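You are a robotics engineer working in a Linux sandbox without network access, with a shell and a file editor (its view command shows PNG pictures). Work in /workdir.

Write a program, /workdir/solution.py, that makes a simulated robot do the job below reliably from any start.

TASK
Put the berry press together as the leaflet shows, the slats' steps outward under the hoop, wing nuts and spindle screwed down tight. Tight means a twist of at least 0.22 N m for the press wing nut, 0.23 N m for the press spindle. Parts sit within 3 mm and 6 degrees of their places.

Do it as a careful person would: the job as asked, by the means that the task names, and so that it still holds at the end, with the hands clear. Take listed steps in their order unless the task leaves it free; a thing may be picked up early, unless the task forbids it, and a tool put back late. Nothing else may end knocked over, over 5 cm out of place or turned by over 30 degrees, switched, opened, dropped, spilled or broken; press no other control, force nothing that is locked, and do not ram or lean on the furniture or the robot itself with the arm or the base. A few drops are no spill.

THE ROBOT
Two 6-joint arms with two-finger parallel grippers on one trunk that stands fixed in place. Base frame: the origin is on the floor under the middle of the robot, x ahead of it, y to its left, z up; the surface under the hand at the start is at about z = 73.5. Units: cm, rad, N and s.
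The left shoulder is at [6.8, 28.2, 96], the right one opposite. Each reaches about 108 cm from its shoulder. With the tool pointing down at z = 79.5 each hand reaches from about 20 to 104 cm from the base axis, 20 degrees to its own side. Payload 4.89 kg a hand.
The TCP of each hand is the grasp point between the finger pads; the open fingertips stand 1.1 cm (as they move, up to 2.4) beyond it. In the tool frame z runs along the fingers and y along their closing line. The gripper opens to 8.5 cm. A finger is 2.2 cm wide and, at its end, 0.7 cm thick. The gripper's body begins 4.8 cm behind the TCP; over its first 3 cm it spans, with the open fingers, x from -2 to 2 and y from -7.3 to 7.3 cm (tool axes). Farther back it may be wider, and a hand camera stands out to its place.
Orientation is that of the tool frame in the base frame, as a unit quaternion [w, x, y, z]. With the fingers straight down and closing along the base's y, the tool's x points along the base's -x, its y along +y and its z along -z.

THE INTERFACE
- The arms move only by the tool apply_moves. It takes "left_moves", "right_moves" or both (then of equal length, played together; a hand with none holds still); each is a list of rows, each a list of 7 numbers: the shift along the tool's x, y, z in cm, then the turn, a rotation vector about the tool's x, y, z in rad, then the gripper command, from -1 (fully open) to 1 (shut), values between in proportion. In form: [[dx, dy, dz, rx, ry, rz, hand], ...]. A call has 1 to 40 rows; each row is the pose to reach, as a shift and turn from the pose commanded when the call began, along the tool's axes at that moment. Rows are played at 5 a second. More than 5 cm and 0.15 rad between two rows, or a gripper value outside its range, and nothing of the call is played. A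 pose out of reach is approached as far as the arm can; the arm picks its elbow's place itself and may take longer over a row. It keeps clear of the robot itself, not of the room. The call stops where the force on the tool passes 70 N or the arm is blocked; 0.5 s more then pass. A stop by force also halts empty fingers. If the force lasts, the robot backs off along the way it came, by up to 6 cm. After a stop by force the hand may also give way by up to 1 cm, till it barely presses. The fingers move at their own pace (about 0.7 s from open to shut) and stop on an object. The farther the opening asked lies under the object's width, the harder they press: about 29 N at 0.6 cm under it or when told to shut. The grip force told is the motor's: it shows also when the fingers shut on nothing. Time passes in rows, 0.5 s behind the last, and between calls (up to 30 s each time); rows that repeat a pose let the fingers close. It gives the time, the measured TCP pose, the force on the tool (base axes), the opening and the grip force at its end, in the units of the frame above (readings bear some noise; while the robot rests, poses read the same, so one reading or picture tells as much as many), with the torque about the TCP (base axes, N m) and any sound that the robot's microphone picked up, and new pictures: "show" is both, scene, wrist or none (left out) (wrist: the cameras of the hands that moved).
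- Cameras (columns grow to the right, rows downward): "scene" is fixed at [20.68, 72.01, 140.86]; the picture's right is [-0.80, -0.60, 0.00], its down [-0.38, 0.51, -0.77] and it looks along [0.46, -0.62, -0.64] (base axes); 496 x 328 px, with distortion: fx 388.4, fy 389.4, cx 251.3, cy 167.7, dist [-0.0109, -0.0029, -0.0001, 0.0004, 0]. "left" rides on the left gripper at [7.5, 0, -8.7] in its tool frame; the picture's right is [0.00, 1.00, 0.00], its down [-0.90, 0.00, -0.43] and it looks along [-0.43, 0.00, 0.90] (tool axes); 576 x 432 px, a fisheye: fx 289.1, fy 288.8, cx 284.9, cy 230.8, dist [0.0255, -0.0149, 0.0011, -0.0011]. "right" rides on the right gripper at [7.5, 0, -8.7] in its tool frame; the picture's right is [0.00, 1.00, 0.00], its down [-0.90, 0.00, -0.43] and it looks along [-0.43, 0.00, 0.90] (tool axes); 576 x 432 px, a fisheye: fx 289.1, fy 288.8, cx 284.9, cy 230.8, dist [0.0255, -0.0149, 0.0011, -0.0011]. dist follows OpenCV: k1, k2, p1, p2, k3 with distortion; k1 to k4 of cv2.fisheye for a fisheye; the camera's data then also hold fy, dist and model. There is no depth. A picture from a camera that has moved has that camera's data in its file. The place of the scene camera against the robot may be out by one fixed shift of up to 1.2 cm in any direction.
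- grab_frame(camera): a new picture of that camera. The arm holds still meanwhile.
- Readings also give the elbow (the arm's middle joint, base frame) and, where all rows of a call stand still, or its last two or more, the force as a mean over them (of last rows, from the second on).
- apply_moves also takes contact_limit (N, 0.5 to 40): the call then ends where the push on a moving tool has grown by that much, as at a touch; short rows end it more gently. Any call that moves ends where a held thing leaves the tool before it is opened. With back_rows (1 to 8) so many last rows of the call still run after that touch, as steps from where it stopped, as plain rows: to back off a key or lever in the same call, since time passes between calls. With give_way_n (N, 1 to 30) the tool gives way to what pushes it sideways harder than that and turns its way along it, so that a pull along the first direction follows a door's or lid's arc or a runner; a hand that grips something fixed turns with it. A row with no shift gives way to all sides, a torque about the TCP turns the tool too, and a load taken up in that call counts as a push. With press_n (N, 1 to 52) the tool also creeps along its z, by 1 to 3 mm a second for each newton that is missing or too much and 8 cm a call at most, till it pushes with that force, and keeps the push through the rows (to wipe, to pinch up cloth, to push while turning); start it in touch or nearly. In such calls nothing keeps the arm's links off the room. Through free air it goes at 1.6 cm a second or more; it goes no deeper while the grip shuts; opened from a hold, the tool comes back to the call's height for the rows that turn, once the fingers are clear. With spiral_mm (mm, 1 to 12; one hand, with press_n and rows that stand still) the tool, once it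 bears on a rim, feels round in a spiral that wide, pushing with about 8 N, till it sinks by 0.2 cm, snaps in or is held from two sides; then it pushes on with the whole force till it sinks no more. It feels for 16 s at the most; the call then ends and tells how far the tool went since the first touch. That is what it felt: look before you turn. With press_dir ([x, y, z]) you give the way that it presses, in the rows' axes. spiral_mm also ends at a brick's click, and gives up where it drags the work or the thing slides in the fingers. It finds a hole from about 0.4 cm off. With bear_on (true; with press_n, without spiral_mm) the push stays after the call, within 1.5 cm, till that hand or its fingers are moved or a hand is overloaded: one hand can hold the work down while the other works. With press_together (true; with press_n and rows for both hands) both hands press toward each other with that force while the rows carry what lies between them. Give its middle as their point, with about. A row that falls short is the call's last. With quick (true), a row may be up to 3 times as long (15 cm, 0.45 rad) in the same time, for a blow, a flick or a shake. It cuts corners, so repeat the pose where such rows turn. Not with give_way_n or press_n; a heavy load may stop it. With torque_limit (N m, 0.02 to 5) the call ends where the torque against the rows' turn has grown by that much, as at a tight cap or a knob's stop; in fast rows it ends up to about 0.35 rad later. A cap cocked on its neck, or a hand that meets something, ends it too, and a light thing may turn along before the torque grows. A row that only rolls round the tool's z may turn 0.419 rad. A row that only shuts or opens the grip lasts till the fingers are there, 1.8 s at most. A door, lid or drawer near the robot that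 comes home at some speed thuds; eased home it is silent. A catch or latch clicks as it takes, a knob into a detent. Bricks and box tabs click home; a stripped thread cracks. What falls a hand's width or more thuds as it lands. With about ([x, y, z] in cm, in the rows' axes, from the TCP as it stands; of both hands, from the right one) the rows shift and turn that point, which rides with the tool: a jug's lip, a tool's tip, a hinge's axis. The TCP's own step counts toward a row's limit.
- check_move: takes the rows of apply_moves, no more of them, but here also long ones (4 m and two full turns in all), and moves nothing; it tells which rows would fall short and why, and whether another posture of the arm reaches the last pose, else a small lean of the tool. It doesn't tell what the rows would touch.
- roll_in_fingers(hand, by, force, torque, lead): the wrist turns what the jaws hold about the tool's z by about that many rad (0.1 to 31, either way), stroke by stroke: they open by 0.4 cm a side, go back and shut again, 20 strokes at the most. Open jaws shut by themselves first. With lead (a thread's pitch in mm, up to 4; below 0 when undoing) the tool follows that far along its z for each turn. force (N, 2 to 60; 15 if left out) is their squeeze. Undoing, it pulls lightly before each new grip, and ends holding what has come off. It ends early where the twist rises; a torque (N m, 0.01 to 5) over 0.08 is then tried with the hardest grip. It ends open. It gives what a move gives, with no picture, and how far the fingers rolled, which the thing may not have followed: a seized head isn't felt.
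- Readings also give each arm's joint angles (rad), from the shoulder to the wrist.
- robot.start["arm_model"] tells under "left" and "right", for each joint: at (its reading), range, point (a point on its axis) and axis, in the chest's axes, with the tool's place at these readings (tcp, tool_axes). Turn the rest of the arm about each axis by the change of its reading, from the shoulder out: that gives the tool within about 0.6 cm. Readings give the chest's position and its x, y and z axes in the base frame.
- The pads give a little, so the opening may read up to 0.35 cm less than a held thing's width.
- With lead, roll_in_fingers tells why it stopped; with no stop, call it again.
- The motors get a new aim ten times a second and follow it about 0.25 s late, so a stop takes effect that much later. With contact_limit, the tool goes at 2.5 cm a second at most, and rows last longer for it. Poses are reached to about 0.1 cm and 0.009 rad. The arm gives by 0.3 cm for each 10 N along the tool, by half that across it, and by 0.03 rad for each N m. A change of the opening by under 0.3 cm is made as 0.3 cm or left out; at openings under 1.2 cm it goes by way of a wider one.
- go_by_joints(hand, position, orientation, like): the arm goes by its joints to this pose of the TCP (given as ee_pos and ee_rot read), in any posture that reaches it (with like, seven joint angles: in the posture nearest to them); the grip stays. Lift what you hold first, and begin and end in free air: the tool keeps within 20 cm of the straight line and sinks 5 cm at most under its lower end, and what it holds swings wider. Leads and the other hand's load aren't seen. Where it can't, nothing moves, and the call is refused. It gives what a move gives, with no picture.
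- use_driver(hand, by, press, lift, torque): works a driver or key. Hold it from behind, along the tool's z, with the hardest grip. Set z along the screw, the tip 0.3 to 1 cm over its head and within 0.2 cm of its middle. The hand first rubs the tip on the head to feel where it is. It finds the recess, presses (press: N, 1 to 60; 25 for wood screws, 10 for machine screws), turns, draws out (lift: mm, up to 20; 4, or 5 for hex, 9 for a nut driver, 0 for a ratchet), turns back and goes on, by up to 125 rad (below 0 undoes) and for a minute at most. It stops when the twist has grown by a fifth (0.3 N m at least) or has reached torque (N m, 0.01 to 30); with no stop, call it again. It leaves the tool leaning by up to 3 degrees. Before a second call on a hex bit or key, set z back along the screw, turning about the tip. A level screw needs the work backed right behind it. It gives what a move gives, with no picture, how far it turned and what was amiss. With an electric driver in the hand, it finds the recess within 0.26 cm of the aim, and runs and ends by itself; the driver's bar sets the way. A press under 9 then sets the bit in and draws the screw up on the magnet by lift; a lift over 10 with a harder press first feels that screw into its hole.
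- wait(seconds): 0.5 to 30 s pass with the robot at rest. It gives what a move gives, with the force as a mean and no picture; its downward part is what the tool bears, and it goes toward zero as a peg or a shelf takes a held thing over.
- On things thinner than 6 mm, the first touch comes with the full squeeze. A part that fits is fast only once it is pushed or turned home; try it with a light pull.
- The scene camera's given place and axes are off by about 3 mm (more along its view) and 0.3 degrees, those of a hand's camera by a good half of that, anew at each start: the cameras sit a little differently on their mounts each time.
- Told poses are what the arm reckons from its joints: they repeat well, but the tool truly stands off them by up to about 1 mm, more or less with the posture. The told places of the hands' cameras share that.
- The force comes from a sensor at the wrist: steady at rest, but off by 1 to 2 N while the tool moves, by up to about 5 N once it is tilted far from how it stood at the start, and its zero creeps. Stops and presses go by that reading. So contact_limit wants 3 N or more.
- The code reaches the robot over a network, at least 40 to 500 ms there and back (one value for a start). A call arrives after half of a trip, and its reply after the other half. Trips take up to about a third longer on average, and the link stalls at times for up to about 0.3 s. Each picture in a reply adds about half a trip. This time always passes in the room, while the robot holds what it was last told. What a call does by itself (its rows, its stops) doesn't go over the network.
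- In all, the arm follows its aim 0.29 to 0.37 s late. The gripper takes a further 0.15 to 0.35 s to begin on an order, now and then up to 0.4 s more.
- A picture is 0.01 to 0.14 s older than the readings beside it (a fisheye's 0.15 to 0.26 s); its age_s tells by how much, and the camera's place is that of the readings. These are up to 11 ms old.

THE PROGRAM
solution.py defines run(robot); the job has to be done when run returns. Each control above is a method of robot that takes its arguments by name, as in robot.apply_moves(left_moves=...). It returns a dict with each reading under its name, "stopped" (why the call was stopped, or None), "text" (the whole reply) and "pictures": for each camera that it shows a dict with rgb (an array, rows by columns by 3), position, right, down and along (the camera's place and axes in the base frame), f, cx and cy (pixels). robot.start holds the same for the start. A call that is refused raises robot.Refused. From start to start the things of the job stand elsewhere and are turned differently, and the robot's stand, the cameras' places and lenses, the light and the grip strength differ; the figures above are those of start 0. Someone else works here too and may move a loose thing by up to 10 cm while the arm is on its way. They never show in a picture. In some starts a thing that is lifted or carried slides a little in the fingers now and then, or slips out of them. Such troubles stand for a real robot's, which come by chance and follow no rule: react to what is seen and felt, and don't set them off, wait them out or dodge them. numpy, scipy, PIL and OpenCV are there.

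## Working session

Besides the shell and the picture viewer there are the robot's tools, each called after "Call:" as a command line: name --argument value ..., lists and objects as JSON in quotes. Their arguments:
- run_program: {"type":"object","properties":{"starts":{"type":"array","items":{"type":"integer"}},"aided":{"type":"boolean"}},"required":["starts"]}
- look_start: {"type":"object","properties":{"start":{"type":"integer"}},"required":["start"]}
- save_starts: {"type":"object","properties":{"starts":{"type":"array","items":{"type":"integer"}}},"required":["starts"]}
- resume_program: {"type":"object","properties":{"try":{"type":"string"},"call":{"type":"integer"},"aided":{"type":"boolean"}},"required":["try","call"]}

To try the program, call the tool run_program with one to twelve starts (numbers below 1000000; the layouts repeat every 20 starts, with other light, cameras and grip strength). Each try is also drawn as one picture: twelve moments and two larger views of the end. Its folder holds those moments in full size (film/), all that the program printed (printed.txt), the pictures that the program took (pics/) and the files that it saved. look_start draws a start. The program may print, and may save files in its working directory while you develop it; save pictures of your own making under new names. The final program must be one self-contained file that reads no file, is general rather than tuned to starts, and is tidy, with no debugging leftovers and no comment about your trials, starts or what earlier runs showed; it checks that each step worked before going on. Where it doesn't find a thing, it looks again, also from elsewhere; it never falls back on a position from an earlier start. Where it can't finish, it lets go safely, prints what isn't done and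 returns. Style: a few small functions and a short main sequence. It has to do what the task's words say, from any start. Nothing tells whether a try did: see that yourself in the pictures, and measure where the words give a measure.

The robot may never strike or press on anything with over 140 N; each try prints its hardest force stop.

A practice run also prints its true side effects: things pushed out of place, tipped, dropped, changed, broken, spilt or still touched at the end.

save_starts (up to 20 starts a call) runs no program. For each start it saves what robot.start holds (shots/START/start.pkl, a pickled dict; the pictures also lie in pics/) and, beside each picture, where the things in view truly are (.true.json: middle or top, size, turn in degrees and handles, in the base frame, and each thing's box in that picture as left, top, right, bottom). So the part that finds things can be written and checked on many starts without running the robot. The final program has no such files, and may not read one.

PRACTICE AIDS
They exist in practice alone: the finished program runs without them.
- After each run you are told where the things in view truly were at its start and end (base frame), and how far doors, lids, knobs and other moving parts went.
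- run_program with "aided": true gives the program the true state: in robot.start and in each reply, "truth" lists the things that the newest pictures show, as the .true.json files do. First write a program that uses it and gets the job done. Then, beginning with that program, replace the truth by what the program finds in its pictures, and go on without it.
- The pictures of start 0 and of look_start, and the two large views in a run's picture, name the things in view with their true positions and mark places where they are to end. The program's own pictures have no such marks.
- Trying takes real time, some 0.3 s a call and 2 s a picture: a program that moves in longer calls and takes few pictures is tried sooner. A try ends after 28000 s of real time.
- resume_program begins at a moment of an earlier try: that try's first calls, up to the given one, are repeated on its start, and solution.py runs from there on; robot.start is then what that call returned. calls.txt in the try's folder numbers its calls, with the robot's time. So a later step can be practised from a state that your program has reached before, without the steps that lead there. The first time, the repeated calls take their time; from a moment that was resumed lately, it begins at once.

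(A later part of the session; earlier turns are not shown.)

```bash
cd /workdir; cat src/d_find.py src/e_arm.py src/f_bench.py
```

```text
CELL = 0.2
LEVEL, ASLANT = [1, 1, 0.03, 0.005, 0.005, 0.3], [1, 1, 0.6, 0.15, 0.15, 0.3]


def top_map(view, corner, size, z):
    """The view laid out on a level plane: paints, edge directions (as doubled angles), visibility."""
    x, y = np.mgrid[:size[0], :size[1]] * CELL
    points = np.stack([x + corner[0], y + corner[1], np.full(size, z)], -1)
    rgb = view.colours(view.pixels(points))
    coarse = points[::4, ::4]
    seen = view.shows(coarse.reshape(-1, 3)).reshape(coarse.shape[:2]).astype(np.float32)
    dx, dy = np.gradient(rgb, axis=(0, 1))
    lines = np.stack([(dy * dy - dx * dx).sum(-1), -2 * (dx * dy).sum(-1)], -1)
    lines = cv2.GaussianBlur(lines / (norm(lines)[..., None] + 14 ** 2), (0, 0), 0.7)
    return view.paints(points), lines.astype(np.float32), cv2.resize(seen, size[::-1])


def gathered(image, points, weights):
    """At each cell, the weighted mean of the image over a pattern of points round that cell."""
    cells = np.round(points[:, :2] / CELL).astype(int)
    half = np.abs(cells).max(0)
    kernel = np.zeros(2 * half + 1, np.float32)
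    np.add.at(kernel, tuple((cells + half).T), weights)
    return cv2.filter2D(image, -1, kernel, borderType=cv2.BORDER_CONSTANT)


def is_apart(part, frame, others):
    """Whether the part could lie there without being inside one of the other bodies."""
    return (gap_to(others, put(frame, [part.shape.heart])) > 0.3
            and gap_to(others, put(frame, part.shape.points[::9])) > -0.6)


def likeness(part, rest, views, corner, size):
    """At each cell, how well the resting part's outline from above and its colours show, and at what turn."""
    points, directions = part.shape.edges(rest, np.array([0.01, 0.02, 500]))
    spots = put(rest, [spot for spot, _ in part.spots])
    heights = np.r_[points[:, 2], spots[:, 2]]
    layers = np.round((heights - heights.max()) / 0.9)
    lines, paints = {}, {}
    for layer in set(layers):
        maps = [top_map(view, corner, size, corner[2] + heights[layers == layer].mean()) for view in views]
        cover = np.maximum(sum(seen for *_, seen in maps), 1)
        lines[layer] = sum(found * (seen / cover)[..., None] for _, found, seen in maps)
        paints[layer] = sum(found * seen / cover for found, _, seen in maps)
    best, best_yaw = np.zeros(size, np.float32), np.zeros(size)
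    turns = part.turns if lean_of(rest) < 0.1 else 1
    for yaw in np.arange(0, 2 * PI / turns, min(0.26, 1.0 / norm(points[:, :2]).max())):
        turn, outline, paint = pose(turn=Z * yaw), 0, 0
        doubled = (put(turn, directions) @ [1, 1j, 0]) ** 2 / norm(directions) / norm(directions).sum()
        for layer in set(layers[:len(points)]):
            chosen = layers[:len(points)] == layer
            for k, weights in enumerate((doubled.real, doubled.imag)):
                outline += gathered(lines[layer][..., k], put(turn, points[chosen]), weights[chosen])
        for spot, layer, (_, colour) in zip(put(turn, spots), layers[len(points):], part.spots):
            paint += np.roll(paints[layer][colour], -np.round(spot[:2] / CELL).astype(int), (0, 1))
        score = outline * (paint / len(spots)) ** 2
        best_yaw[score > best] = yaw
        best = np.maximum(best, score)
    return best, best_yaw


def likely_poses(part, rest, area, others):
    """Where in the area the resting part shows best."""
    views, middle, extent = area
    corner, size = middle - [*extent, 0], tuple(int(2 * e / CELL) for e in extent)
    best, best_yaw = likeness(part, rest, views, corner, size)
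    peaks = np.argwhere((best == cv2.dilate(best, np.ones((5, 5)))) & (best > 0.03))
    frames = [pose(corner + [*(peak * CELL), 0], Z * best_yaw[tuple(peak)]) @ rest
              for peak in peaks[np.argsort(-best[tuple(peaks.T)])[:150]]]
    return [frame for frame in frames if is_apart(part, frame, others)]


def colour_share(part, frame, views, blockers=()):
    """The share of the part's visible spots that have their colour, and are new."""
    spots, shares = put(frame, [spot for spot, _ in part.spots]), []
    for view in views:
        found = zip(part.spots, view.paints(spots).T, view.shows(spots, blockers))
        shares += [paint[colour] for (_, colour), paint, seen in found if seen]
    return np.mean(shares) if shares else 0.0


def weakest_share(part, frame, views, blockers):
    """The share of the part's edges that show, in the direction where that is least."""
    shown, whole = np.zeros((2, 2)), 2 * np.eye(2)
    for view in views:
        rows, misses, weights = edge_equations(view, part.shape, frame, np.eye(4), 2, blockers)
        normals = unit(rows[:, :2])
        shown += normals.T * weights * np.exp(-(misses / 1.2) ** 2) @ normals
        whole += normals.T @ normals
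    return np.linalg.eigvals(np.linalg.solve(whole, shown)).real.min()


def ranked(fits):
    return sorted(fits, key=lambda entry: -entry[1])


def likeliest(fits):
    return ranked(fits)[0]


def locate(part, guess, views, blockers=(), retries=0):
    """The part's pose near a guess, and a score from its edges and colours. What stands on its foot is
    taken to stand level unless it clearly leans. A slat is tried each way round."""
    stands = lean_of(guess) < 0.03 and part not in (HOOP, BEAM, SPINDLE)
    slack = LEVEL if stands else ASLANT
    frame, score = fit(part.shape, guess, views, slack, blockers, retries=retries)
    if stands and retries:
        leaning, better = fit(part.shape, frame, views, ASLANT, blockers, retries=retries)
        if better > score + 0.12 and lean_of(leaning) > 0.08:
            frame, score, slack = leaning, better, ASLANT
    if part is SLAT:
        turns = around(8 if retries and lean_of(frame) > 1 else 2)
        fits = ranked(fit(part.shape, end @ turn, views, slack, blockers)
                      for end in part.either_end(frame) for turn in turns)
        frame, score = likeliest(fits + [fit(part.shape, first, views, slack, blockers, retries=1)
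                                         for first, _ in fits[:4] if retries])
    score = min(score, weakest_share(part, frame, views, blockers) + 0.15)
    return frame, score * colour_share(part, frame, views, blockers)


def detect(part, rests, area, count=1, others=()):
    """Places clear of the other bodies where the part shows in one of these resting poses, as (pose, score),
    the best first. The area is given by its views, its middle and its half sides."""
    views, kept, heart = area[0], [], part.shape.heart
    guesses = [guess for rest in rests for guess in likely_poses(part, rest, area, others)[:1 + 4 * count]]
    for frame, score in ranked(locate(part, guess, views, others) for guess in guesses):
        if score > 0.2 and len(kept) <= count and all(norm(put(frame, heart) - put(k, heart)) > 2.2 for k, _ in kept):
            frame, score = locate(part, frame, views, others, retries=3)
            kept.append((frame, score * is_apart(part, frame, others)))
    return ranked(kept)


# ---------------------------------------------------------------- the arms

OPEN = 8.5
DOWN = pose(turn=Y * PI)
FULL_STRETCH, FULL_ROLL = 80.8, 2.95


class Arm:
    """One arm with its gripper and camera. aim is the pose last commanded, tool the one measured."""

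    def __init__(self, robot, side):
        self.robot, self.side = robot, side
        model = robot.start["arm_model"][side]
        points = np.array(model["point"])
        self.shoulder = points[0] + robot.start["chest position"]
        self.sidestep = (model["tcp"] - points[0]) @ model["axis"][1]
        self.mount, self.width, self.load = np.zeros(6), OPEN, None
        self.read(robot.start)
        self.aim = self.tool

    def read(self, reply):
        w, *xyz = reply[f"{self.side}_ee_rot"]
        self.tool = pose(reply[f"{self.side}_ee_pos"], Rotation.from_quat([*xyz, w]).as_rotvec())
        self.opening = reply[f"{self.side}_opening"]
        self.force = np.array(reply[f"{self.side}_contact_force"])
        self.moment = np.array(reply[f"{self.side}_moment"])

    def posture(self, position, axis):
        """The axis of the wrist's middle joint, and how far the arm is stretched."""
        wrist = position - 24.2 * axis - self.shoulder
        heading = np.arctan2(wrist[1], wrist[0]) - np.arcsin(np.clip(self.sidestep / norm(wrist[:2]), -1, 1))
        across = np.array([-np.sin(heading), np.cos(heading), 0])
        ahead = unit(np.cross(axis, across))
        return ahead, norm(wrist - 10 * ahead - self.sidestep * across)

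    def strain(self, tool):
        """0 for an easy pose, rising toward the arm's limits, infinite beyond them."""
        stretch = self.posture(tool[:3, 3], tool[:3, 2])[1]
        sideways = abs(np.cross(Z, unit((tool[:3, 3] - self.shoulder) * [1, 1, 0])) @ tool[:3, 2])
        across = abs(put(tool, -Z * 24.2)[1] - self.shoulder[1])
        roll = abs(self.roll(tool))
        if not 22 < stretch < FULL_STRETCH or roll > FULL_ROLL or sideways > 0.8 or across > 76:
            return np.inf
        return max(0, stretch - 78.5) * 0.5 + max(0, roll - 2.4) * 2 + 0.05 * roll

    def roll(self, tool):
        """The last joint's angle at this pose."""
        ahead = self.posture(tool[:3, 3], tool[:3, 2])[0]
        return np.arctan2(-tool[:3, 1] @ ahead, -tool[:3, 0] @ ahead)

    def rolled(self, position, axis, roll):
        """The tool's pose with this place and direction, and the last joint at this angle."""
        ahead, tool = self.posture(position, axis)[0], pose(position)
        tool[:3, :3] = np.array([-ahead, np.cross(ahead, axis), axis]).T
        return tool @ pose(turn=-Z * roll)

    def line(self, start, end, pace=4.5):
        """Poses along a straight line, near enough for rows; the last joint stays within its range."""
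        a, b = (np.r_[tool[:3, 3], tool[:3, 2], self.roll(tool)] for tool in (start, end))
        count = 1
        while True:
            path = [self.rolled(v[:3], unit(v[3:6]), v[6]) for v in np.linspace(a, b, count + 1)]
            steps = np.array([offset(*pair) for pair in zip(path, path[1:])])
            excess = max(norm(steps[:, :3]).max() / pace, norm(steps[:, 3:]).max() / 0.145)
            if excess <= 1:
                return path[1:]
            count = int(count * excess) + 1

    def play(self, path, **limits):
        """Moves along the poses; gives why the move was stopped, or None."""
        for first in range(0, len(path), 40):
            piece, hand = path[first:first + 40], 1 - 2 * self.width / OPEN
            rows = [[*map(float, offset(np.eye(4), inv(self.aim) @ tool)), float(hand)] for tool in piece]
            reply = self.robot.apply_moves(**{f"{self.side}_moves": rows}, **limits)
            self.read(reply)
            stop, creeps = reply["stopped"], "press_n" in limits
            if not stop and "out of reach" in reply["text"] and norm(offset(self.tool, piece[-1])) > 0.5:
                stop = "fell short of its goal"
            self.aim = self.tool if stop or creeps else piece[-1]
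            if self.load and self.opening < 0.3:
                name, self.load = self.load.part.name, None
                raise Trouble(f"the {name} slipped out of the fingers")
            if stop:
                return stop
        return None

    def move(self, *goals, pace=4.5, settle=0, **limits):
        """Goes to each goal in turn, in straight lines."""
        path = [self.aim]
        for goal in goals:
            path += self.line(path[-1], goal, pace) + [goal]
        return self.play(path[1:-1] + path[-1:] * settle, **limits)

    def trim(self):
        """Takes over the measured place where the hand, at rest in free air, stands off its aim."""
        if norm(offset(self.aim, self.tool)[:3]) > 0.15:
            self.play([self.aim] * 3)
        lag = offset(self.aim, self.tool)[:3]
        if norm(lag) > 0.15:
            self.aim = moved(self.aim, lag)

    def twist(self, angle, sink=0.0, pace=0.4, axis=None, **limits):
        """Turns the hand clockwise about an upright axis, which is its own if none is given."""
        pivot = pose(self.aim[:3, 3] if axis is None else axis)
        return self.play([pivot @ pose(-Z * sink * share, -Z * angle * share) @ inv(pivot) @ self.aim
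                          for share in np.linspace(0, 1, int(abs(angle) / pace) + 2)[1:]], **limits)

    def grip(self, width):
        if abs(width - self.width) > 0.05:
            self.width = float(np.clip(width, 0, OPEN))
            self.play([self.aim] * 3)

    def look(self):
        picture = self.robot.grab_frame(camera=self.side)["pictures"][self.side]
        return View(picture, self.tool, self.opening, self.mount)


# ---------------------------------------------------------------- the bench

SURE = 0.4
WRIST = Shape(Prism(ring(4, 12), -26, -8, gap=1), Prism(rect(5.5, 11, -2.5, 2.5), -12.5, -7.8, gap=0.7),
              Prism(rect(-6, -3, -2.5, 2.5), -12.7, -7.6, gap=0.7))
FINGERTIPS = np.c_[rect(-1.1, 1.1, -5, 5), np.full(4, 2.45)]
MAT_MIDDLE, MAT_HALF = np.array([[-4.5, 0], [16.5, 44]])


class Thing:
    """A part with its pose (on the bench, or in the tool frame while it is held) and its close views."""

    def __init__(self, part, frame):
        self.part, self.frame, self.views = part, frame, []


class Bench:
    """Both arms and all that is known: the base's pose (mat is its first one), the pose on the base of
    each step's part once it is fitted, the loose things, their stands, and where a pick has failed."""

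    def __init__(self, robot):
        self.arms = [Arm(robot, "left"), Arm(robot, "right")]
        self.base, self.mat, self.fitted, self.vain_searches = None, None, {}, 0
        self.loose, self.stands, self.first_areas, self.begun = [], [], [], set()
        self.false_finds, self.failed_grips = [], []

    def open_steps(self):
        return [step for step in range(len(STEPS)) if step not in self.fitted]

    def press(self):
        return [(BASE.shape, self.base)] + [(STEPS[step][0].shape, self.base @ place)
                                            for step, place in self.fitted.items()]

    def bodies(self, but=None):
        return self.press() + [(thing.part.shape, thing.frame) for thing in self.loose if thing is not but]

    def floor_under(self, points):
        """The height of the mat, or of the table beside it, under each point."""
        return self.mat[2, 3] - 0.9 * np.any(abs(put(inv(self.mat), points)[:, :2] - MAT_MIDDLE) > MAT_HALF + 0.3, 1)

    def raised(self, tool, load=None):
        """The pose, lifted if need be till the hand and its load pass over everything."""
        ceiling = max(put(frame, shape.points)[:, 2].max() for shape, frame in self.press()) + 1.2
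        points = [FINGERTIPS, WRIST.points] + ([put(load.frame, load.part.shape.points)] if load else [])
        return moved(tool, Z * max(0, ceiling - put(tool, np.vstack(points))[:, 2].min()))

    def clearance(self, tool, opening, bodies):
        """The least gap between the hand and the bodies, here and on the way down to here."""
        gaps = [9.0]
        near = [body for body in bodies + self.stands if body[0].distance(body[1], put(tool, [[0, 0, -6]]))[0] < 16]
        for shape in (hand_shape(opening), WRIST) if near else ():
            others = np.vstack([put(frame, other.points[::2]) for other, frame in near])
            gaps.append(gap_to(near, put(tool, shape.points[::3])))
            gaps += [shape.distance(moved(tool, Z * rise), others).min() for rise in (0, 3, 6)]
        return min(gaps)

    def pose_cost(self, arm, tool, opening, load, bodies):
        """How awkward it is to bring the hand down to this pose; infinite where it can't be done."""
        cost = max(arm.strain(tool), arm.strain(self.raised(tool, load)))
        wrist = put(tool, -Z * 24.2) - 10 * arm.posture(tool[:3, 3], tool[:3, 2])[0]
        if cost == np.inf or min(wrist[2] - 8, put(tool, WRIST.points)[:, 2].min()) < self.base[2, 3] + 1:
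            return np.inf
        gap = self.clearance(tool, opening, bodies)
        return cost + 3 * lean_of(tool @ DOWN) ** 2 + 4 * max(0, 0.8 - gap) + 100 * max(0, 0.1 - gap)

    def travel(self, arm, goal):
        """Takes the hand up, across and down to the goal, with the other arm out of the way."""
        for other in self.arms:
            if other is not arm:
                self.park(other)
        self.cross(arm, goal)

    def park(self, arm):
        rest = pose(arm.shoulder * [1, 1.4, 1] + [35, 0, 10]) @ DOWN
        if norm(offset(arm.aim, rest)) > 1:
            self.cross(arm, rest)

    def cross(self, arm, goal):
        up, over = self.raised(arm.aim, arm.load), self.raised(goal, arm.load)
        level = [self.raised(tool, arm.load) for tool in arm.line(up, over, 4)]
        stop = arm.play(arm.line(arm.aim, up) + [up] + level + [over] + arm.line(over, goal, 3) + [goal])
        if stop:
            raise Trouble(f"the {arm.side} arm {stop}")
        arm.trim()

    def look_from(self, arm, point, roll=0.0):
        """A view with the open hand over the point, or as near to it as the arm reaches."""
        while arm.posture(point, -Z)[1] > 78:
            point = point + unit((arm.shoulder - point) * [1, 1, 0])
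        arm.width = OPEN
        self.travel(arm, arm.rolled(point, -Z, roll))
        return arm.look()

    def nearer_arm(self, point):
        return min(self.arms, key=lambda arm: norm(point - arm.shoulder))

    def find_base(self):
        """Finds the base from where the hands are, else from other places high over the table."""
        middle = np.array([66, 0, 74.4])
        for shift in (None, 0, -12, 12):
            for arm in self.arms if shift is not None else ():
                arm.move(at_height(arm.aim, 110), pose([58 + shift, 0.45 * arm.shoulder[1], 110]) @ DOWN, settle=1)
            found = detect(BASE, BASE.rests, ([arm.look() for arm in self.arms], middle, (28, 32)))
            DBG('find base', [round(float(s), 2) for _, s in found])
            if found and found[0][1] > 0.42:
                self.base = pose(found[0][0][:3, 3], Z * wrap(yaw_of(found[0][0]), PI))
                return
        raise Trouble("the base was not found")

    def calibrate(self, arm):
        """Measures the camera's mount, and the base with it, from views at four turns of the wrist."""
        for height in (22, 25, 28):
            views = [self.look_from(arm, put(self.base, Z * height), roll) for roll in (-2.3, -0.75, 0.75, 2.3)]
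            arm.mount[:] = 0
            frame, score = fit_mount(views, locate(BASE, self.base, views, retries=2)[0])
            DBG('calibrated', arm.side, arm.mount, frame, score)
            if score > 0.5:
                self.base = pose(frame[:3, 3], Z * yaw_of(frame))
                return
        raise Trouble(f"the {arm.side} camera could not be calibrated")

    def find_leaflet(self, views):
        """The pose of the leaflet, which stands behind the mat."""
        guesses = [self.mat @ pose([x, y, -0.9], Z * yaw)
                   for x in np.arange(14.5, 19) for y in range(-6, 8, 2) for yaw in np.linspace(-0.1, 0.1, 5)]
        return likeliest(fit(LEAFLET, guess, views, LEVEL, self.press(), guess) for guess in guesses)[0]

    def view_press(self):
        """Looks down on the press from three sides, and measures the base there; gives that area."""
        arm = self.nearer_arm(self.mat[:3, 3])
        views = [self.look_from(arm, put(self.mat, Z * 25), roll) for roll in (-2.1, 0, 2.1)]
        if not self.refresh_base(views, arm):
            self.find_base()
            self.refresh_base(views, arm)
        return views, self.mat[:3, 3], (20, 20)

    def view_mat(self):
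        """Looks over both halves of the mat, after each vain search from other places; gives the two areas."""
        shift = put(pose(turn=Z * 2.4 * self.vain_searches), X * 3 * self.vain_searches)
        return [([self.look_from(arm, put(self.mat, shift + [x, side * y, 25]), side * roll)
                  for x, y, roll in ((-9, 20, 0), (-2, 28, 2.6), (6, 37, 0))],
                 put(self.mat, [-4.5, side * 28, 0]), (30, 38)) for arm, side in zip(self.arms, (1, -1))]

    def changes(self, area, index=0):
        """The views of the press's area (or of a half of the mat), set against those from the start."""
        return [view.since(first) for view, first in zip(area[0], self.first_areas[index][0])]

    def perched(self, part, views):
        """Fits of the part as it would stand on the way down into an open place."""
        slips = [pose(turn=Z * yaw) for yaw in np.arange(0, PI, 0.3 if part.lead else PI)]
        slips += [pose(put(turn, X * 0.7), put(turn, Y * 0.1)) for turn in around(8) if part is HOOP]
        guesses = [[self.base @ moved(place, Z * height) @ slip for slip in slips for height in np.arange(0, depth, 0.7)]
                   for other, place, depth in (STEPS[step] for step in self.open_steps()) if other is part]
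        firsts = [likeliest(fit(part.shape, guess, views, ASLANT, self.press()) for guess in group) for group in guesses]
        return [locate(part, frame, views, self.press(), retries=3) for frame, _ in firsts]

    def strays(self, part, areas):
        """Fits of the part where it has come to lie since the start: on the press, the mat or the table."""
        found = self.perched(part, self.changes(areas[0]))
        for index, levels in enumerate(((0, 2.6, 4) + (14.5,) * (part is NUT), (0, -0.9), (0, -0.9))):
            views, (_, middle, extent) = self.changes(areas[index], index), areas[index]
            for level in levels:
                found += detect(part, [*part.rests, *part.falls], (views, middle + Z * level, extent), 1, self.bodies())
        return found

    def adopt(self, part, found, count, least):
        """Notes the best fits as loose things, minding where picks have failed; gives how many are still missing."""
        for frame, score in ranked((frame, score - 0.1 * sum(norm(put(frame, part.shape.heart) - miss) < 2
                                                             for miss in self.false_finds)) for frame, score in found):
            if count and score > least and is_apart(part, frame, self.bodies()[len(self.press()):]):
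                DBG('   at', part.name, inv(self.base) @ frame, score) if least == SURE else None
                self.loose.append(Thing(part, frame))
                count -= 1
        return count

    def survey(self, areas):
        """Finds the parts that are still to be fitted, the large ones first."""
        wanted = [STEPS[step][0] for step in self.open_steps()] + [CUP]
        self.loose = []
        for part in filter(wanted.count, (BEAM, HOOP, PLUNGER, PILLAR, SPINDLE, NUT, SLAT, CUP)):
            count, extent = wanted.count(part), np.add((16, 28), 3 * self.vain_searches)
            found = [entry for views, middle, _ in areas[1:]
                     for entry in detect(part, part.rests, (views, middle, extent), count, self.bodies())]
            DBG('survey', part.name, sorted([round(float(s), 2) for _, s in found])[::-1][:count + 2])
            count = self.adopt(part, found, count, 0.55)
            if count and part is not CUP and areas is not self.first_areas:
                found += self.strays(part, areas)
                DBG('strays', part.name, sorted([round(float(s), 2) for _, s in found])[::-1][:wanted.count(part) + 5])
            self.adopt(part, found, count, SURE)
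        for thing in self.loose:
            if lean_of(thing.frame) > 0.08 and areas is not self.first_areas:
                thing.views += min(areas, key=lambda area: norm(area[1] - thing.frame[:3, 3]))[0]
        self.vain_searches = 0 if any(thing.part is wanted[0] for thing in self.loose) else self.vain_searches + 1

    def refresh_base(self, views, arm):
        """Measures the base anew in views from close by; tells whether it shows there."""
        held = [(arm.load.part.shape, arm.tool @ arm.load.frame)] if arm.load else []
        for retries in (0, 6):
            frame, score = fit(BASE.shape, self.base, views, [0.5, 0.5, 0.001, 1e-4, 1e-4, 0.05],
                               self.bodies()[1:] + held, retries=retries)
            DBG('  base', offset(self.base, frame), score)
            if score > 0.4:
                self.base = frame
                return True
        return False
```

```bash
cd /workdir; cat src/i_job.py src/debug.py; cat sum.py keep.py lg.sh cl.sh
```

```text
# ---------------------------------------------------------------- the job

def stopovers(bench, part, attitudes, but=None):
    """Free places on the mat before the base where the part can be put down, turned like one of the attitudes."""
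    frames = []
    for attitude in attitudes:
        rest = moved(attitude, -put(attitude, part.shape.heart))
        rest = moved(rest, -Z * put(rest, part.shape.points)[:, 2].min())
        frames += [pose([-15, y, 0]) @ turn @ rest for y in (-8, 0, 8) for turn in around(8)]
    return [bench.mat @ frame for frame in frames if put(frame, part.shape.points)[:, 0].min() > -21
            and gap_to(bench.bodies(but), put(bench.mat @ frame, part.shape.points[::5])) > 1]


def standing_places(bench, part, but=None):
    """Where the part can be stood up: the spindle loosely in the beam, the others on the mat.
    The squat ones also right themselves from a lean."""
    if part is SPINDLE:
        return [bench.base @ pose(Z * 12.5) @ turn for turn in around(16)]
    leans = {NUT: both_ways(X * 0.5), PLUNGER: both_ways(Y * 0.5)}.get(part, [])
    return stopovers(bench, part, [np.eye(4)] + [pose(turn=lean) for lean in leans], but)


def lying_places(bench, part, frame, but=None):
    """Where the part can be laid in the open: a wing nut or the spindle on its side, the others turned as they are."""
    return stopovers(bench, part, part.alike(part.falls[0]) if part.lead else [frame], but)


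def set_down(bench, arm, lying_cost=30):
    """Puts the held part down, standing unless that is so much more awkward than lying."""
    load, part, bodies = arm.load, arm.load.part, bench.bodies()
    cost, target = best_target(bench, arm, load, arm.opening, standing_places(bench, part), bodies)
    if cost > lying_cost:
        other, flat = best_target(bench, arm, load, arm.opening, lying_places(bench, part, arm.tool @ load.frame), bodies)
        cost, target = cheapest([(cost, target), (other + lying_cost, flat)])
    DBG('set down', part.name, cost, target)
    if cost == np.inf:
        raise Trouble(f"there is no room to put the {part.name} down")
    seat = target @ inv(load.frame)
    if target[2, 3] > bench.base[2, 3] + 10:
        seat = enter(bench, arm, inv(bench.base) @ target, 2.8)
    else:
        bench.travel(arm, moved(seat, Z * 2))
    any(lower(arm, seat, -1, force) < 0.3 for force in (3, 4))
    frame = arm.tool @ load.frame
    bench.loose.append(Thing(part, frame if lean_of(frame) > 0.7 else pose(target[:3, 3], Z * yaw_of(frame))))
    let_go(arm)


def plan_shove(bench, thing):
    """The easiest way to push a lying thing along or across its length, away from the leaflet or the press,
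    with the shut fingers: (cost, arm, the tool's first pose, its shift)."""
    shape, bodies, options = thing.part.shape, bench.bodies(thing), []
    points, heart = put(thing.frame, shape.points), put(thing.frame, shape.heart)
    lengthwise = pose([*heart[:2], points[:, 2].min()], Z * np.arctan2(thing.frame[1, 2], thing.frame[0, 2]))
    for course in (lengthwise @ turn for turn in around(4)):
        way = course[:3, 0]
        if min(gap_to(bodies + bench.stands, points + way * distance) for distance in (1.5, 3, 4.5, 6)) < -0.3:
            continue
        behind = course @ pose([((points - heart) @ way).min() - 2, 0, -0.4])
        repeats = sum(norm(offset(behind, tried)[:2]) < 3 for tried in bench.failed_grips)
        cost = 6 * repeats + way @ (X - 0.1 * (heart - bench.base[:3, 3]))
        tools = [behind @ pose(turn=X * lean) @ pose(Z * (3.2 + abs(lean))) @ turn @ DOWN
                 for lean in (0, *both_ways(0.2, 0.4)) for turn in around(8)]
        options += [(cost + max(bench.pose_cost(arm, moved(tool, way * far), 0, None, bodies) for far in (0, 3, 6)),
                     arm, tool, way * 6) for tool in tools for arm in bench.arms]
    return cheapest(options)


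def shove(bench, things):
    """Pushes one of the lying things into the open; tells whether there was a way to."""
    cost, *plan = cheapest(plan_shove(bench, thing) for thing in things if lean_of(thing.frame) > 1)
    DBG('SHOVE', cost, *plan[1:])
    if cost < 12:
        arm, tool, shift = plan
        bench.failed_grips.append(tool)
        arm.width = 0
        bench.travel(arm, moved(tool, Z * 4))
        arm.move(tool, moved(tool, shift), pace=0.4, contact_limit=5)
        arm.move(moved(arm.aim, Z * 4 - 0.05 * shift), pace=1)
    return cost < 12


def plan_fetch(bench, part, place):
    """Plans to take a part straight to its place, else to stand it up first, else to shift it into the open.
    Gives the plan, and whether it leads to the place."""
    things = [thing for thing in bench.loose if thing.part is part]
    if not things:
        raise Trouble(f"no {part.name} was found")
    direct = plan_carry(bench, things, part.holds, [bench.base @ place @ turn for turn in around(4 if part.lead else part.turns)])
    plan, holds = direct, [*part.holds, *part.spare_holds]
    for thing in things:
        if plan[0] > 10:
            plan = cheapest([plan, plan_carry(bench, [thing], holds, standing_places(bench, part, thing), 8)])
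        if plan[0] > 25:
            plan = cheapest([plan, plan_carry(bench, [thing], holds, lying_places(bench, part, thing.frame, thing), 20)])
    DBG('PLAN', part.name, plan[0], plan is direct, plan[1] and plan[1].side, *plan[4:])
    if plan[0] > 40 and shove(bench, things):
        raise Trouble(f"the {part.name} had to be pushed into the open")
    if plan[0] > 70:
        raise Trouble(f"no hand gets at the {part.name}")
    return plan[1:], plan is direct


def fetch(bench, part, place, depth):
    """Gets a part into a hand that can fit it; gives that arm."""
    for _ in range(6):
        (arm, thing, frame, hold, width), is_direct = plan_fetch(bench, part, place)
        if sight(bench, arm, thing, frame, hold, width):
            grasp(bench, arm, thing, hold, width)
            if not (is_direct and is_started(bench, arm, place, depth)):
                lift(bench, arm)
            if is_direct:
                return arm
            set_down(bench, arm)
    raise Trouble(f"no hand gets a good hold of the {part.name}")


def do_step(bench, step):
    part, place, depth = STEPS[step]
    arm = fetch(bench, part, place, depth)
    bench.begun.add(step)
    if part.lead:
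        screw_down(bench, arm, place, depth)
    else:
        target = best_target(bench, arm, arm.load, arm.opening, part.alike(bench.base @ place), bench.bodies())[1]
        if is_started(bench, arm, place, depth):
            target = min(part.alike(target), key=lambda frame: norm(offset(frame, arm.tool @ arm.load.frame)))
        target = inv(bench.base) @ target
        (work_hoop_down if part is HOOP else insert)(bench, arm, target, depth)
        if part in (HOOP, PLUNGER):
            centre(bench, arm, target)
    let_go(arm)
    bench.fitted[step], views = place, [arm.look()]
    bench.refresh_base(views, arm)
    if not (check_place(bench, step, views) or check_place(bench, step, bench.changes(bench.view_press()))):
        bench.begun.remove(step)
        raise Trouble(f"the {part.name} does not sit in its place")


def free_hands(bench):
    for arm in bench.arms:
        if arm.load:
            set_down(bench, arm, -20 if arm.load.part is SPINDLE else 30)
        elif arm.width == 0:
            let_go(arm)


def get_bearings(bench):
    bench.find_base()
    for arm in bench.arms:
        bench.calibrate(arm)
    bench.mat = bench.base
    bench.first_areas = [bench.view_press(), *bench.view_mat()]
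    bench.survey(bench.first_areas)
    bench.stands = [(STANDS[thing.part], thing.frame) for thing in bench.loose if thing.part in STANDS]
    bench.stands.append((LEAFLET, bench.find_leaflet(bench.first_areas[0][0])))
    DBG('leaflet', inv(bench.base) @ bench.stands[-1][1])


def take_stock(bench):
    """After a trouble: sees anew what sits on the press, and where the other parts lie."""
    free_hands(bench)
    press = bench.view_press()
    views, suspects = bench.changes(press), [STEPS[bench.open_steps()[0]][0]]
    if suspects == [HOOP] and likeliest(bench.perched(HOOP, views))[1] < 0.15:
        suspects.append(SLAT)
    for step in sorted(bench.begun):
        if STEPS[step][0] in [HOOP, *suspects] and not STEPS[step][0].lead:
            check_place(bench, step, views)
    if bench.open_steps():
        bench.survey([press, *bench.view_mat()])


def run(robot):
    bench, tally = Bench(robot), []
    while bench.open_steps() and len(tally) < 20 and tally.count(len(bench.fitted)) < 8 and bench.vain_searches < 4:
        try:
            take_stock(bench) if bench.first_areas else get_bearings(bench)
            for step in bench.open_steps():
                do_step(bench, step)
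            check_place(bench, HOOP_STEP, bench.changes(bench.view_press()))
        except (Trouble, robot.Refused) as trouble:
            print(f"Trouble: {trouble}")
            DBG('TROUBLE', trouble)
        tally.append(len(bench.fitted))
    try:
        free_hands(bench)
        for arm in bench.arms:
            bench.park(arm)
    except (Trouble, robot.Refused) as trouble:
        print(f"Trouble: {trouble}")
    missing = [STEPS[step][0].name for step in bench.open_steps()]
    print(f"Not fitted: {', '.join(missing)}." if missing else "The press is put together.")

import pickle, time, traceback
np.set_printoptions(precision=2, suppress=True, linewidth=220)
_LOG, _VIEWS, _STATES, _N = [], [], {}, {'calls': 0, 't': 0, 'truth': None, 'bench': None}
def _fmt(x):
    if isinstance(x, np.ndarray) and x.shape == (4, 4):
        return f"{x[:3,3].round(2)}r{np.degrees(Rotation.from_matrix(x[:3,:3]).as_euler('ZYX')).round(1)}"
    if isinstance(x, np.ndarray) and x.shape == (6,): return f"{x[:3].round(2)}d{np.degrees(x[3:]).round(1)}"
    if isinstance(x, (float, np.floating)): return f"{x:.2f}"
    return str(x)
def DBG(*a):
    line = f"c{_N['calls']} v{len(_VIEWS)-1} " + ' '.join(' '.join(map(_fmt, a)).split()).replace('[ ', '[').replace(' ]', ']')
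    open('log.txt', 'a').write(line + '\n')
def _state(b):
    names = {v: k for k, v in globals().items() if isinstance(v, Part)}
    return dict(base=b.base.tolist(), mat=None if b.mat is None else b.mat.tolist(), fitted={k: f.tolist() for k, f in b.fitted.items()},
                stands=[('SLAT' if s is STANDS[SLAT] else 'LEAFLET' if s is LEAFLET else 'PILLAR', f.tolist()) for s, f in b.stands], loose=[(names[t.part], t.frame.tolist()) for t in b.loose],
                arms=[dict(mount=a.mount.tolist(), width=a.width, aim=a.aim.tolist(), load=a.load and (names[a.load.part], a.load.frame.tolist())) for a in b.arms])
def _restore(b, s):
    b.base = np.array(s['base']); b.mat = np.array(s.get('mat') or s['base'])
    b.fitted = {k: np.array(f) for k, f in (s['fitted'].items() if isinstance(s['fitted'], dict) else enumerate(f for _, f in s['fitted']))}
    b.stands = [(STANDS.get(globals()[n], LEAFLET), np.array(f)) for n, f in s.get('stands', [])]
    b.loose = [Thing(globals()[n], np.array(f)) for n, f in s['loose']]
    for a, d in zip(b.arms, s['arms']):
        a.mount[:] = d['mount']; a.width = d['width']; a.aim = np.array(d['aim'])
        a.load = d['load'] and Thing(globals()[d['load'][0]], np.array(d['load'][1]))
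class _Spy:
    def __init__(s, robot): s._r = robot; s.start = robot.start; s.Refused = robot.Refused
    def __getattr__(s, name):
        def call(**kw):
            b = _N['bench']
            if b is not None and getattr(b, 'base', None) is not None: _STATES[_N['calls']] = _state(b)
            r = getattr(s._r, name)(**kw)
            _N['calls'] += 1
            if r.get('truth'): _N['truth'] = r['truth']
            if name != 'grab_frame':
                extra = [l for l in r['text'].splitlines() if not l.startswith(('t:', 'left_', 'right_', 'chest', 'left joints', 'right joints')) and 'changed by as much as was asked' not in l]
                if extra: DBG('TEXT', extra)
                side = 'left' if 'left_moves' in kw or kw.get('hand') == 'left' else 'right'
                open('calls_log.txt', 'a').write(f"c{_N['calls']} t{r.get('t')} {name} {side} n{len(kw.get(side+'_moves', []))} { {k: v for k, v in kw.items() if 'moves' not in k} } p{r.get(side+'_ee_pos')} q{r.get(side+'_joint angles', [0])[-1]} f{r.get(side+'_contact_force')} m{r.get(side+'_moment')} o{r.get(side+'_opening')} g{r.get(side+'_finger_force')} {(r.get('stopped') or '')[:70]}\n")
            return r
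        return call
_look = Arm.look
def _look2(self):
    v = _look(self)
    _VIEWS.append(dict(side=self.side, told=v.told, tool=v.tool, opening=self.opening, mount=self.mount, call=_N['calls'], truth=_N['truth']))
    return v
Arm.look = _look2
_init = Bench.__init__
def _init2(self, robot): _N['bench'] = self; _init(self, robot)
Bench.__init__ = _init2
_main = run
def run(robot):
    t = time.time(); c = time.process_time()
    try: _main(_Spy(robot))
    except Exception: DBG('CRASH', traceback.format_exc()); raise
    finally:
        DBG('END real', time.time() - t, 'cpu', time.process_time() - c)
        if _N['bench'] is not None and getattr(_N['bench'], 'base', None) is not None: _STATES[_N['calls']] = _state(_N['bench'])
        pickle.dump(dict(views=_VIEWS, states=_STATES), open('dbg.pkl', 'wb'))
"""python3 sum.py 037 : one line per try"""
import sys,glob,re
for d in sorted(glob.glob(f'/workdir/runs/{sys.argv[1]}_*')):
    L=open(d+'/log.txt').read().splitlines()
    print(d.split('/')[-1],L[-1][:50],'|','; '.join(re.sub(r' v\d+ TROUBLE( the)?','',l)[:60] for l in L if 'TROUBLE' in l or 'CRASH' in l))
"""python3 keep.py 039 : compact JPEG copies of a run's hand-camera pictures, for offline fitting"""
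import sys,glob,os,pickle,cv2
from vis import load
os.makedirs('/workdir/keep',exist_ok=True)
for d in glob.glob(f'/workdir/runs/{sys.argv[1]}_*'):
    out=[]
    for f in sorted(glob.glob(d+'/pics/*.png'),key=lambda f:int(os.path.basename(f).split('_')[0])):
        if 'scene' in f: continue
        c=load(f); c['rgb']=cv2.imencode('.jpg',c['rgb'][...,::-1],[cv2.IMWRITE_JPEG_QUALITY,94,cv2.IMWRITE_JPEG_SAMPLING_FACTOR,cv2.IMWRITE_JPEG_SAMPLING_FACTOR_444])[1]; out.append(c)
    pickle.dump(out,open('/workdir/keep/'+os.path.basename(d)+'.pkl','wb'))
#!/bin/bash
awk -v a=$2 -v b=$3 '{n=substr($1,2)+0; if(n>=a&&n<=b) print}' /workdir/runs/$1/log.txt | grep -v " survey " | cut -c1-${4:-170}
#!/bin/bash
# cl.sh RUN a b : calls ; lg RUN a b : log
awk -v a=$2 -v b=$3 '{n=substr($1,2)+0; if(n>=a&&n<=b) print}' /workdir/runs/$1/calls_log.txt | sed "s/apply_moves //; s/, /,/g; s/'//g; s/contact_limit: /cl/; s/stopped in row/STOP/; s/ (left hand).*//; s/ (right hand).*//" | cut -c1-150
```

```bash
cd /workdir; ./lg.sh 040_start12 40 125 150; ./cl.sh 040_start12 50 75
```

```text
c40 v18 at spindle [-8.69 -35.21 2.27]r[11. -3. 99.9] 0.52
c40 v18 PLAN slat 0.41 True left [-0.1 0. 8.4]r[0. 0. 180.] 2.80
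c45 v20 sight slat left [65.02 40.98 74.25]r[179.8 -0.1 0.1] [-0.03 0.01 0.01]d[-0.1 0.1 -0.] 0.63
c48 v20 gripped [0.03 -0.01 -0.04]d[0. -0.1 -0.1] 2.81 [1.2 0.7 0.2]
c50 v21 held slat [-0.03 0.02 -0.02]d[-0. -0. 0.] 0.65 2.81
c52 v22 held slat [0.01 0.03 0.01]d[-0. -0. 0.] 0.69 2.81
c52 v22 base [-0.01 -0.04 0.]d[-0. -0. -0.1] 0.76
c52 v22 miss [0.03 -0.06 -12.43]d[-0. 0.1 -0.] lag [-0.03 0.03 -0.02]d[0. -0.1 -0.1]
c54 v23 base [-0. 0.05 0.]d[-0. -0. 0.] 0.73
c54 v23 miss [-0.01 -0.03 -0.02]d[-0. 0.2 0.2] lag [-0.03 0.08 0.02]d[0. -0.2 -0.1]
c56 v23 lowered [-0.03 0.03 0.85]d[0. -0.1 -0.2] [0.9 0.4 2.1] [-0.01 0.2 0.]
c57 v23 lowered [-0.03 0.03 0.84]d[0. -0.1 -0.2] [0.9 0.7 1.1] [-0.1 0.17 0.01]
c58 v23 lowered [0. 0. 0.84]d[0. -0.1 -0.2] [1.2 1.3 0.5] [-0.17 0.25 -0.01]
c60 v23 lowered [-0.02 -0.04 0.87]d[-0.2 0.1 -0.2] [1.2 0.8 0.1] [-0.2 0.16 0.]
c61 v23 lowered [0.03 0.05 0.88]d[0. 0.1 -0.2] [0.9 0.9 0.7] [-0.15 0.14 0.]
c63 v23 lowered [0.01 -0.01 0.86]d[0.1 -0.2 -0.2] [1.2 1. 0.2] [-0.18 0.15 0.01]
c64 v23 lowered [0.06 0.03 0.86]d[0.1 -0.2 -0.2] [0.8 0.6 0.1] [-0.14 0.12 0.01]
c66 v23 lowered [0.02 -0.01 0.85]d[-0.2 0.2 0.] [0.5 0. 0.7] [-0.14 0.22 0.]
c67 v23 lowered [0.06 0.03 0.85]d[0.2 -0.4 0.1] [0.4 1.1 0.5] [-0.23 0.08 0.01]
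c67 v23 TROUBLE the slat does not go all the way down
c67 v23 set down slat 0.00 [42.44 -6.53 74.23]r[134.9 0. 0.]
c69 v23 lowered [-0.04 0.05 0.97]d[0.2 0. 0.4] [1.6 1.8 0.3] [-0.3 0.2 0.02]
c70 v23 lowered [-0.03 0.04 0.97]d[0.2 -0.1 -0.1] [1.7 1.6 -0.3] [-0.25 0.23 0.01]
c78 v26 base [0.01 -0.01 -0.]d[-0. -0. 0.1] 0.81
c78 v26 placed 0 slat [-0.06 0.56 -0.5] 1.43 0.04 0.09
c91 v32 strays spindle [0.51, 0.27, 0.22, 0.22, 0.02]
c91 v32 at spindle [-8.5 -35.19 2.24]r[10.5 -2.2 100.4] 0.51
c91 v32 PLAN slat 0.42 True left [-0.1 0. 8.4]r[0. 0. 180.] 2.80
c96 v34 sight slat left [57.63 41.01 74.26]r[179.9 0.3 0.] [0.04 0.02 -0.]d[-0.1 -0.2 0.4] 0.67
c99 v34 gripped [0.06 0.02 -0.04]d[0. -0. -0.1] 2.81 [0.9 1.5 -0.1]
c101 v35 held slat [0.08 -0.06 -0.05]d[0.6 0.1 0.7] 0.73 2.81
c103 v36 held slat [0.03 0.04 0.01]d[-0. 0. 0.] 0.72 2.81
c103 v36 base [0.01 -0.08 0.]d[-0. 0. 0.1] 0.73
c103 v36 miss [0.02 -0.05 -12.4]d[0.3 -0. 0.2] lag [0.04 0.04 -0.04]d[-0.3 -0. -0.1]
c105 v37 base [-0.03 0.08 0.]d[-0. -0. -0.] 0.76
c105 v37 miss [-0.06 0.12 0.06]d[0.3 -0. 0.2] lag [0.03 0.02 -0.06]d[-0.3 0. -0.3]
c107 v37 lowered [0.03 0.04 0.89]d[0.3 0. -0.2] [-0.5 1.2 3.3] [-0.13 0.09 0.]
c108 v37 lowered [0.04 0.03 0.89]d[0.3 0. -0.2] [0.7 0.2 0.4] [-0.06 0.06 0.01]
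c109 v37 lowered [-0.01 0.02 0.9]d[-0.4 0.1 0.2] [1.4 1.3 0.8] [-0.16 0.14 0.01]
c111 v37 lowered [-0.01 -0. 0.89]d[-0. 0. 0.] [0.7 0.2 0.8] [0. -0.01 -0.02]
c112 v37 lowered [-0.01 -0.01 0.89]d[-0. 0. 0.] [0.5 0.7 -0.2] [-0.05 0.03 -0.01]
c114 v37 lowered [-0. -0. 0.89]d[-0.1 -0.1 0.2] [0.8 1.1 1.6] [-0.13 0.01 -0.01]
c115 v37 lowered [0.02 0.06 0.89]d[0.4 0.3 -0.3] [0.7 0.8 0.3] [-0.12 0.07 0.]
c117 v37 lowered [0.04 -0.02 0.86]d[-0. 0. 0.2] [0.1 0.2 0.5] [-0.17 0.14 -0.02]
c118 v37 lowered [0.03 -0. 0.86]d[-0.2 -0.2 -0.3] [0.7 0.6 1.] [-0.11 0.1 0.]
c118 v37 TROUBLE the slat does not go all the way down
c118 v37 set down slat 0.01 [42.45 1.47 74.23]r[134.9 0. 0.]
c119 v37 TROUBLE the slat slipped out of the fingers
c51 t175.6 left n20 {} p[57.52,-3.05,99.89] q2.089 f[0.9,1.2,-0.6] m[-0.17,0.15,0.01] o2.81 g34.6 
c53 t183.6 left n8 {} p[57.53,-3.03,87.48] q2.087 f[1.6,1.0,-0.2] m[-0.13,0.25,0.01] o2.81 g35.0 
c55 t184.7 left n1 {} p[57.54,-3.03,87.15] q2.087 f[0.9,0.9,0.0] m[-0.12,0.15,0.01] o2.81 g34.9 
c56 t187.4 left n10 {cl4} p[57.52,-3.03,86.11] q2.087 f[0.9,0.4,2.1] m[-0.01,0.2,0.0] o2.81 g34.9 
c57 t189.2 left n10 {cl8} p[57.52,-3.03,86.1] q2.087 f[0.9,0.7,1.1] m[-0.1,0.17,0.01] o2.81 g34.8 STOP 6
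c58 t191.1 left n11 {cl10} p[57.55,-3.06,86.1] q2.087 f[1.2,1.3,0.5] m[-0.17,0.25,-0.01] o2.81 g34.7 STOP 7
c59 t199.8 left n40 {press_n: 4,press_dir: [8.002336681959231e-06,0.0028288260171966716,0.9999959988316589]} p[57.53,-3.11,86.13] q2.094 f[-0.3,1.1,3.
c60 t201.6 left n11 {cl8} p[57.55,-3.08,86.13] q2.086 f[1.2,0.8,0.1] m[-0.2,0.16,0.0] o2.81 g34.8 STOP 6
c61 t203.4 left n11 {cl10} p[57.6,-3.01,86.14] q2.086 f[0.9,0.9,0.7] m[-0.15,0.14,0.0] o2.81 g34.8 STOP 6
c62 t212.1 left n40 {press_n: 4,press_dir: [-8.684022451095363e-17,-8.635029376618095e-17,1.0000000000000002]} p[57.56,-3.09,86.12] q2.096 f[0.2,-0.1,
c63 t213.8 left n11 {cl8} p[57.54,-3.08,86.12] q2.087 f[1.2,1.0,0.2] m[-0.18,0.15,0.01] o2.81 g35.5 STOP 6
c64 t215.8 left n11 {cl10} p[57.59,-3.04,86.12] q2.087 f[0.8,0.6,0.1] m[-0.14,0.12,0.01] o2.81 g34.5 STOP 7
c65 t224.5 left n40 {press_n: 4,press_dir: [0.0014264122331353185,0.004239225136064265,0.9999899971091645]} p[57.55,-3.12,86.12] q2.089 f[0.1,1.7,4.6]
c66 t226.3 left n11 {cl8} p[57.6,-3.04,86.11] q2.087 f[0.5,0.0,0.7] m[-0.14,0.22,0.0] o2.81 g35.1 STOP 6
c67 t228.3 left n11 {cl10} p[57.56,-3.06,86.11] q2.093 f[0.4,1.1,0.5] m[-0.23,0.08,0.01] o2.81 g35.0 STOP 7
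c68 t235.4 left n30 {} p[42.41,-6.56,84.52] q-0.075 f[0.8,0.9,-0.2] m[-0.11,0.14,0.01] o2.81 g34.9 
c69 t237.0 left n15 {cl3} p[42.43,-6.59,83.53] q-0.075 f[1.6,1.8,0.3] m[-0.3,0.2,0.02] o2.81 g34.9 STOP 5
c70 t238.1 left n12 {cl4} p[42.42,-6.59,83.53] q-0.084 f[1.7,1.6,-0.3] m[-0.25,0.23,0.01] o2.81 g34.8 STOP 2
c71 t239.8 left n3 {} p[42.42,-6.59,83.53] q-0.084 f[1.2,1.4,-0.5] m[-0.2,0.18,0.01] o3.69 g0.0 
c72 t241.5 left n5 {} p[42.42,-6.56,88.02] q-0.084 f[0.7,0.7,-0.7] m[-0.08,0.12,0.0] o3.69 g0.1 
c73 t246.0 left n19 {} p[57.46,1.51,99.17] q-2.1 f[0.2,1.2,-0.1] m[-0.16,0.05,-0.01] o8.51 g0.0 
c75 t250.9 left n20 {} p[57.47,1.49,99.2] q-0.003 f[0.9,1.5,-0.2] m[-0.18,0.14,0.0] o8.51 g0.1 
```

```bash
cd /workdir; cat dev.py; ls keep | head -80 | tr '\n' ' '
```

```text
import glob,os,sys,json,pickle,time
from vis import load,mont,plane,grid
for f in sorted(glob.glob('/workdir/src/[a-z]_*.py')): exec(compile(open(f).read(),f,'exec'))
np.set_printoptions(precision=3,suppress=True,linewidth=200)
CAM={'left':[7.45,0.025,-8.79],'right':[7.53,-0.16,-8.655]}
def mkview(path,opening=8.5,mount=None):
    c=load(path); side='left' if 'left' in os.path.basename(path) else 'right'
    v=View(c,np.eye(4),opening,np.zeros(6) if mount is None else mount)
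    M=pose(CAM[side]); M[:3,:3]=np.array([[0,1,0],[-0.9029,0,-0.4299],[-0.4299,0,0.9029]]).T
    v.tool=v.told@inv(M); v.raw=c; return v
def overlay(v,items,blockers=(),size=500,margin=12,draw=True):
    pts=[]
    for sh,fr in items:
        p,_=sh.edges(fr,v.camera[:3,3]); pts.append(v.pixels(p[v.shows(p,blockers)]))
    px=np.vstack(pts)
    if not len(px): return np.zeros((size,size,3),np.uint8)
    c=(px.min(0)+px.max(0))/2; s=size/((px.max(0)-px.min(0)).max()+2*margin)
    im=cv2.warpAffine(np.clip(v.rgb,0,255).astype(np.uint8),np.array([[-s,0,size/2+s*c[0]],[0,-s,size/2+s*c[1]]]),(size,size),flags=cv2.INTER_CUBIC)
    if draw:
        for q in (c-px)*s+size/2: cv2.circle(im,(int(q[0]*16),int(q[1]*16)),14,(0,255,60),-1,cv2.LINE_AA,4)
    return im
def measure(make,par,frame,views,slack,free=None,blockers=(),calibrate=False,reaches=(4,3,2,2,2,1.5,1.5)):
    """fit shape parameters together with the pose"""
    par=dict(par); free=free or list(par); guess=frame
    for reach in reaches:
        sh=make(**par); A=[];B=[];W=[]
        dS=[]
        for k in free:
            for e in (1e-4,-1e-4):
                s2=make(**{**par,k:par[k]+e}).samples
                if len(s2)==len(sh.samples): dS.append((s2[:,0]-sh.samples[:,0])/e); break
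        from scipy.spatial import cKDTree
        tree=cKDTree(sh.samples[:,0])
        for v in views:
            rows,m,w=edge_equations(v,sh,frame,pose(frame[:3,3]),reach,blockers)
            idx=tree.query(put(inv(frame),v.match(sh,frame,reach,blockers)[0]))[1]
            A.append(np.c_[rows,np.stack([np.sum(rows[:,:3]*(d[idx]@frame[:3,:3].T),1) for d in dS],1)]);B.append(m);W.append(w)
        A=np.vstack(A);B=np.concatenate(B);W=np.concatenate(W)
        K=np.diag(np.r_[slack,np.array([.3]*3+[.006]*3)*(1 if calibrate else 1e-4),[0.3]*len(free)]**-2.)
        gone=np.r_[offset(guess,frame),views[0].mount*calibrate,np.zeros(len(free))];x=np.zeros(len(K))
        for sc in (reach,reach/2,reach/3,reach/4):
            Wt=A.T*W/(1+((B-A@x)/sc)**2)**2; x=np.linalg.solve(Wt@A+K,Wt@B-K@gone)
        frame=moved(frame,x[:3],x[3:6]); views[0].mount+=x[6:12]*calibrate
        for k,d in zip(free,x[12:]): par[k]+=d
    print({k:round(float(v),3) for k,v in par.items()},show(frame),'mount',views[0].mount)
    return par,frame
def show(f): return f"{f[:3,3].round(2)} rot {np.degrees(Rotation.from_matrix(f[:3,:3]).as_euler('ZYX')).round(1)}"
def DBG(*a): print(*[show(x) if isinstance(x,np.ndarray) and x.shape==(4,4) else x for x in a])
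class Run:
    """a dev try: views and states by index"""
    def __init__(s,d):
        s.d=d; D=pickle.load(open(glob.glob(d+'/**/dbg.pkl',recursive=True)[0],'rb')); s.views,s.states=D['views'],D['states']
        s.files=[f for f in sorted(glob.glob(d+'/pics/*.png'),key=lambda f:int(os.path.basename(f).split('_')[0])) if 'scene' not in f][-len(s.views):]
        s.kept=None if s.files else pickle.load(open('/workdir/keep/'+os.path.basename(d)+'.pkl','rb'))[-len(s.views):]
    def view(s,i):
        m=s.views[i]; c=load(s.files[i]) if s.files else {**s.kept[i],'rgb':cv2.imdecode(s.kept[i]['rgb'],1)[...,::-1].copy()}; assert np.allclose(c['position'],m['told'][:3,3],atol=.02)
        v=View(c,m['tool'],m['opening'],m['mount']); v.raw=c; return v
    def bench(s,call):
        st=s.states[max(k for k in s.states if k<=call)]; b=fake_bench(0)
        _restore(b,st)
        return b
def fake_bench(i):
    class R: start=pickle.load(open(f'/workdir/shots/{i}/start.pkl','rb'))
    return Bench(R)
_d=open('/workdir/src/debug.py').read(); exec(_d[_d.index('def _restore'):_d.index('class _Spy')])
039_start10.pkl 039_start15.pkl 039_start19.pkl 039_start5.pkl 040_start10.pkl 040_start11.pkl 040_start12.pkl 040_start15.pkl 040_start16.pkl 040_start17.pkl 040_start20.pkl 040_start22.pkl 040_start23.pkl 040_start26.pkl 040_start3.pkl 040_start7.pkl 041_start10.pkl 041_start12.pkl 041_start20.pkl 041_start21.pkl 041_start22.pkl 041_start26.pkl 041_start3.pkl 041_start7.pkl 
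```

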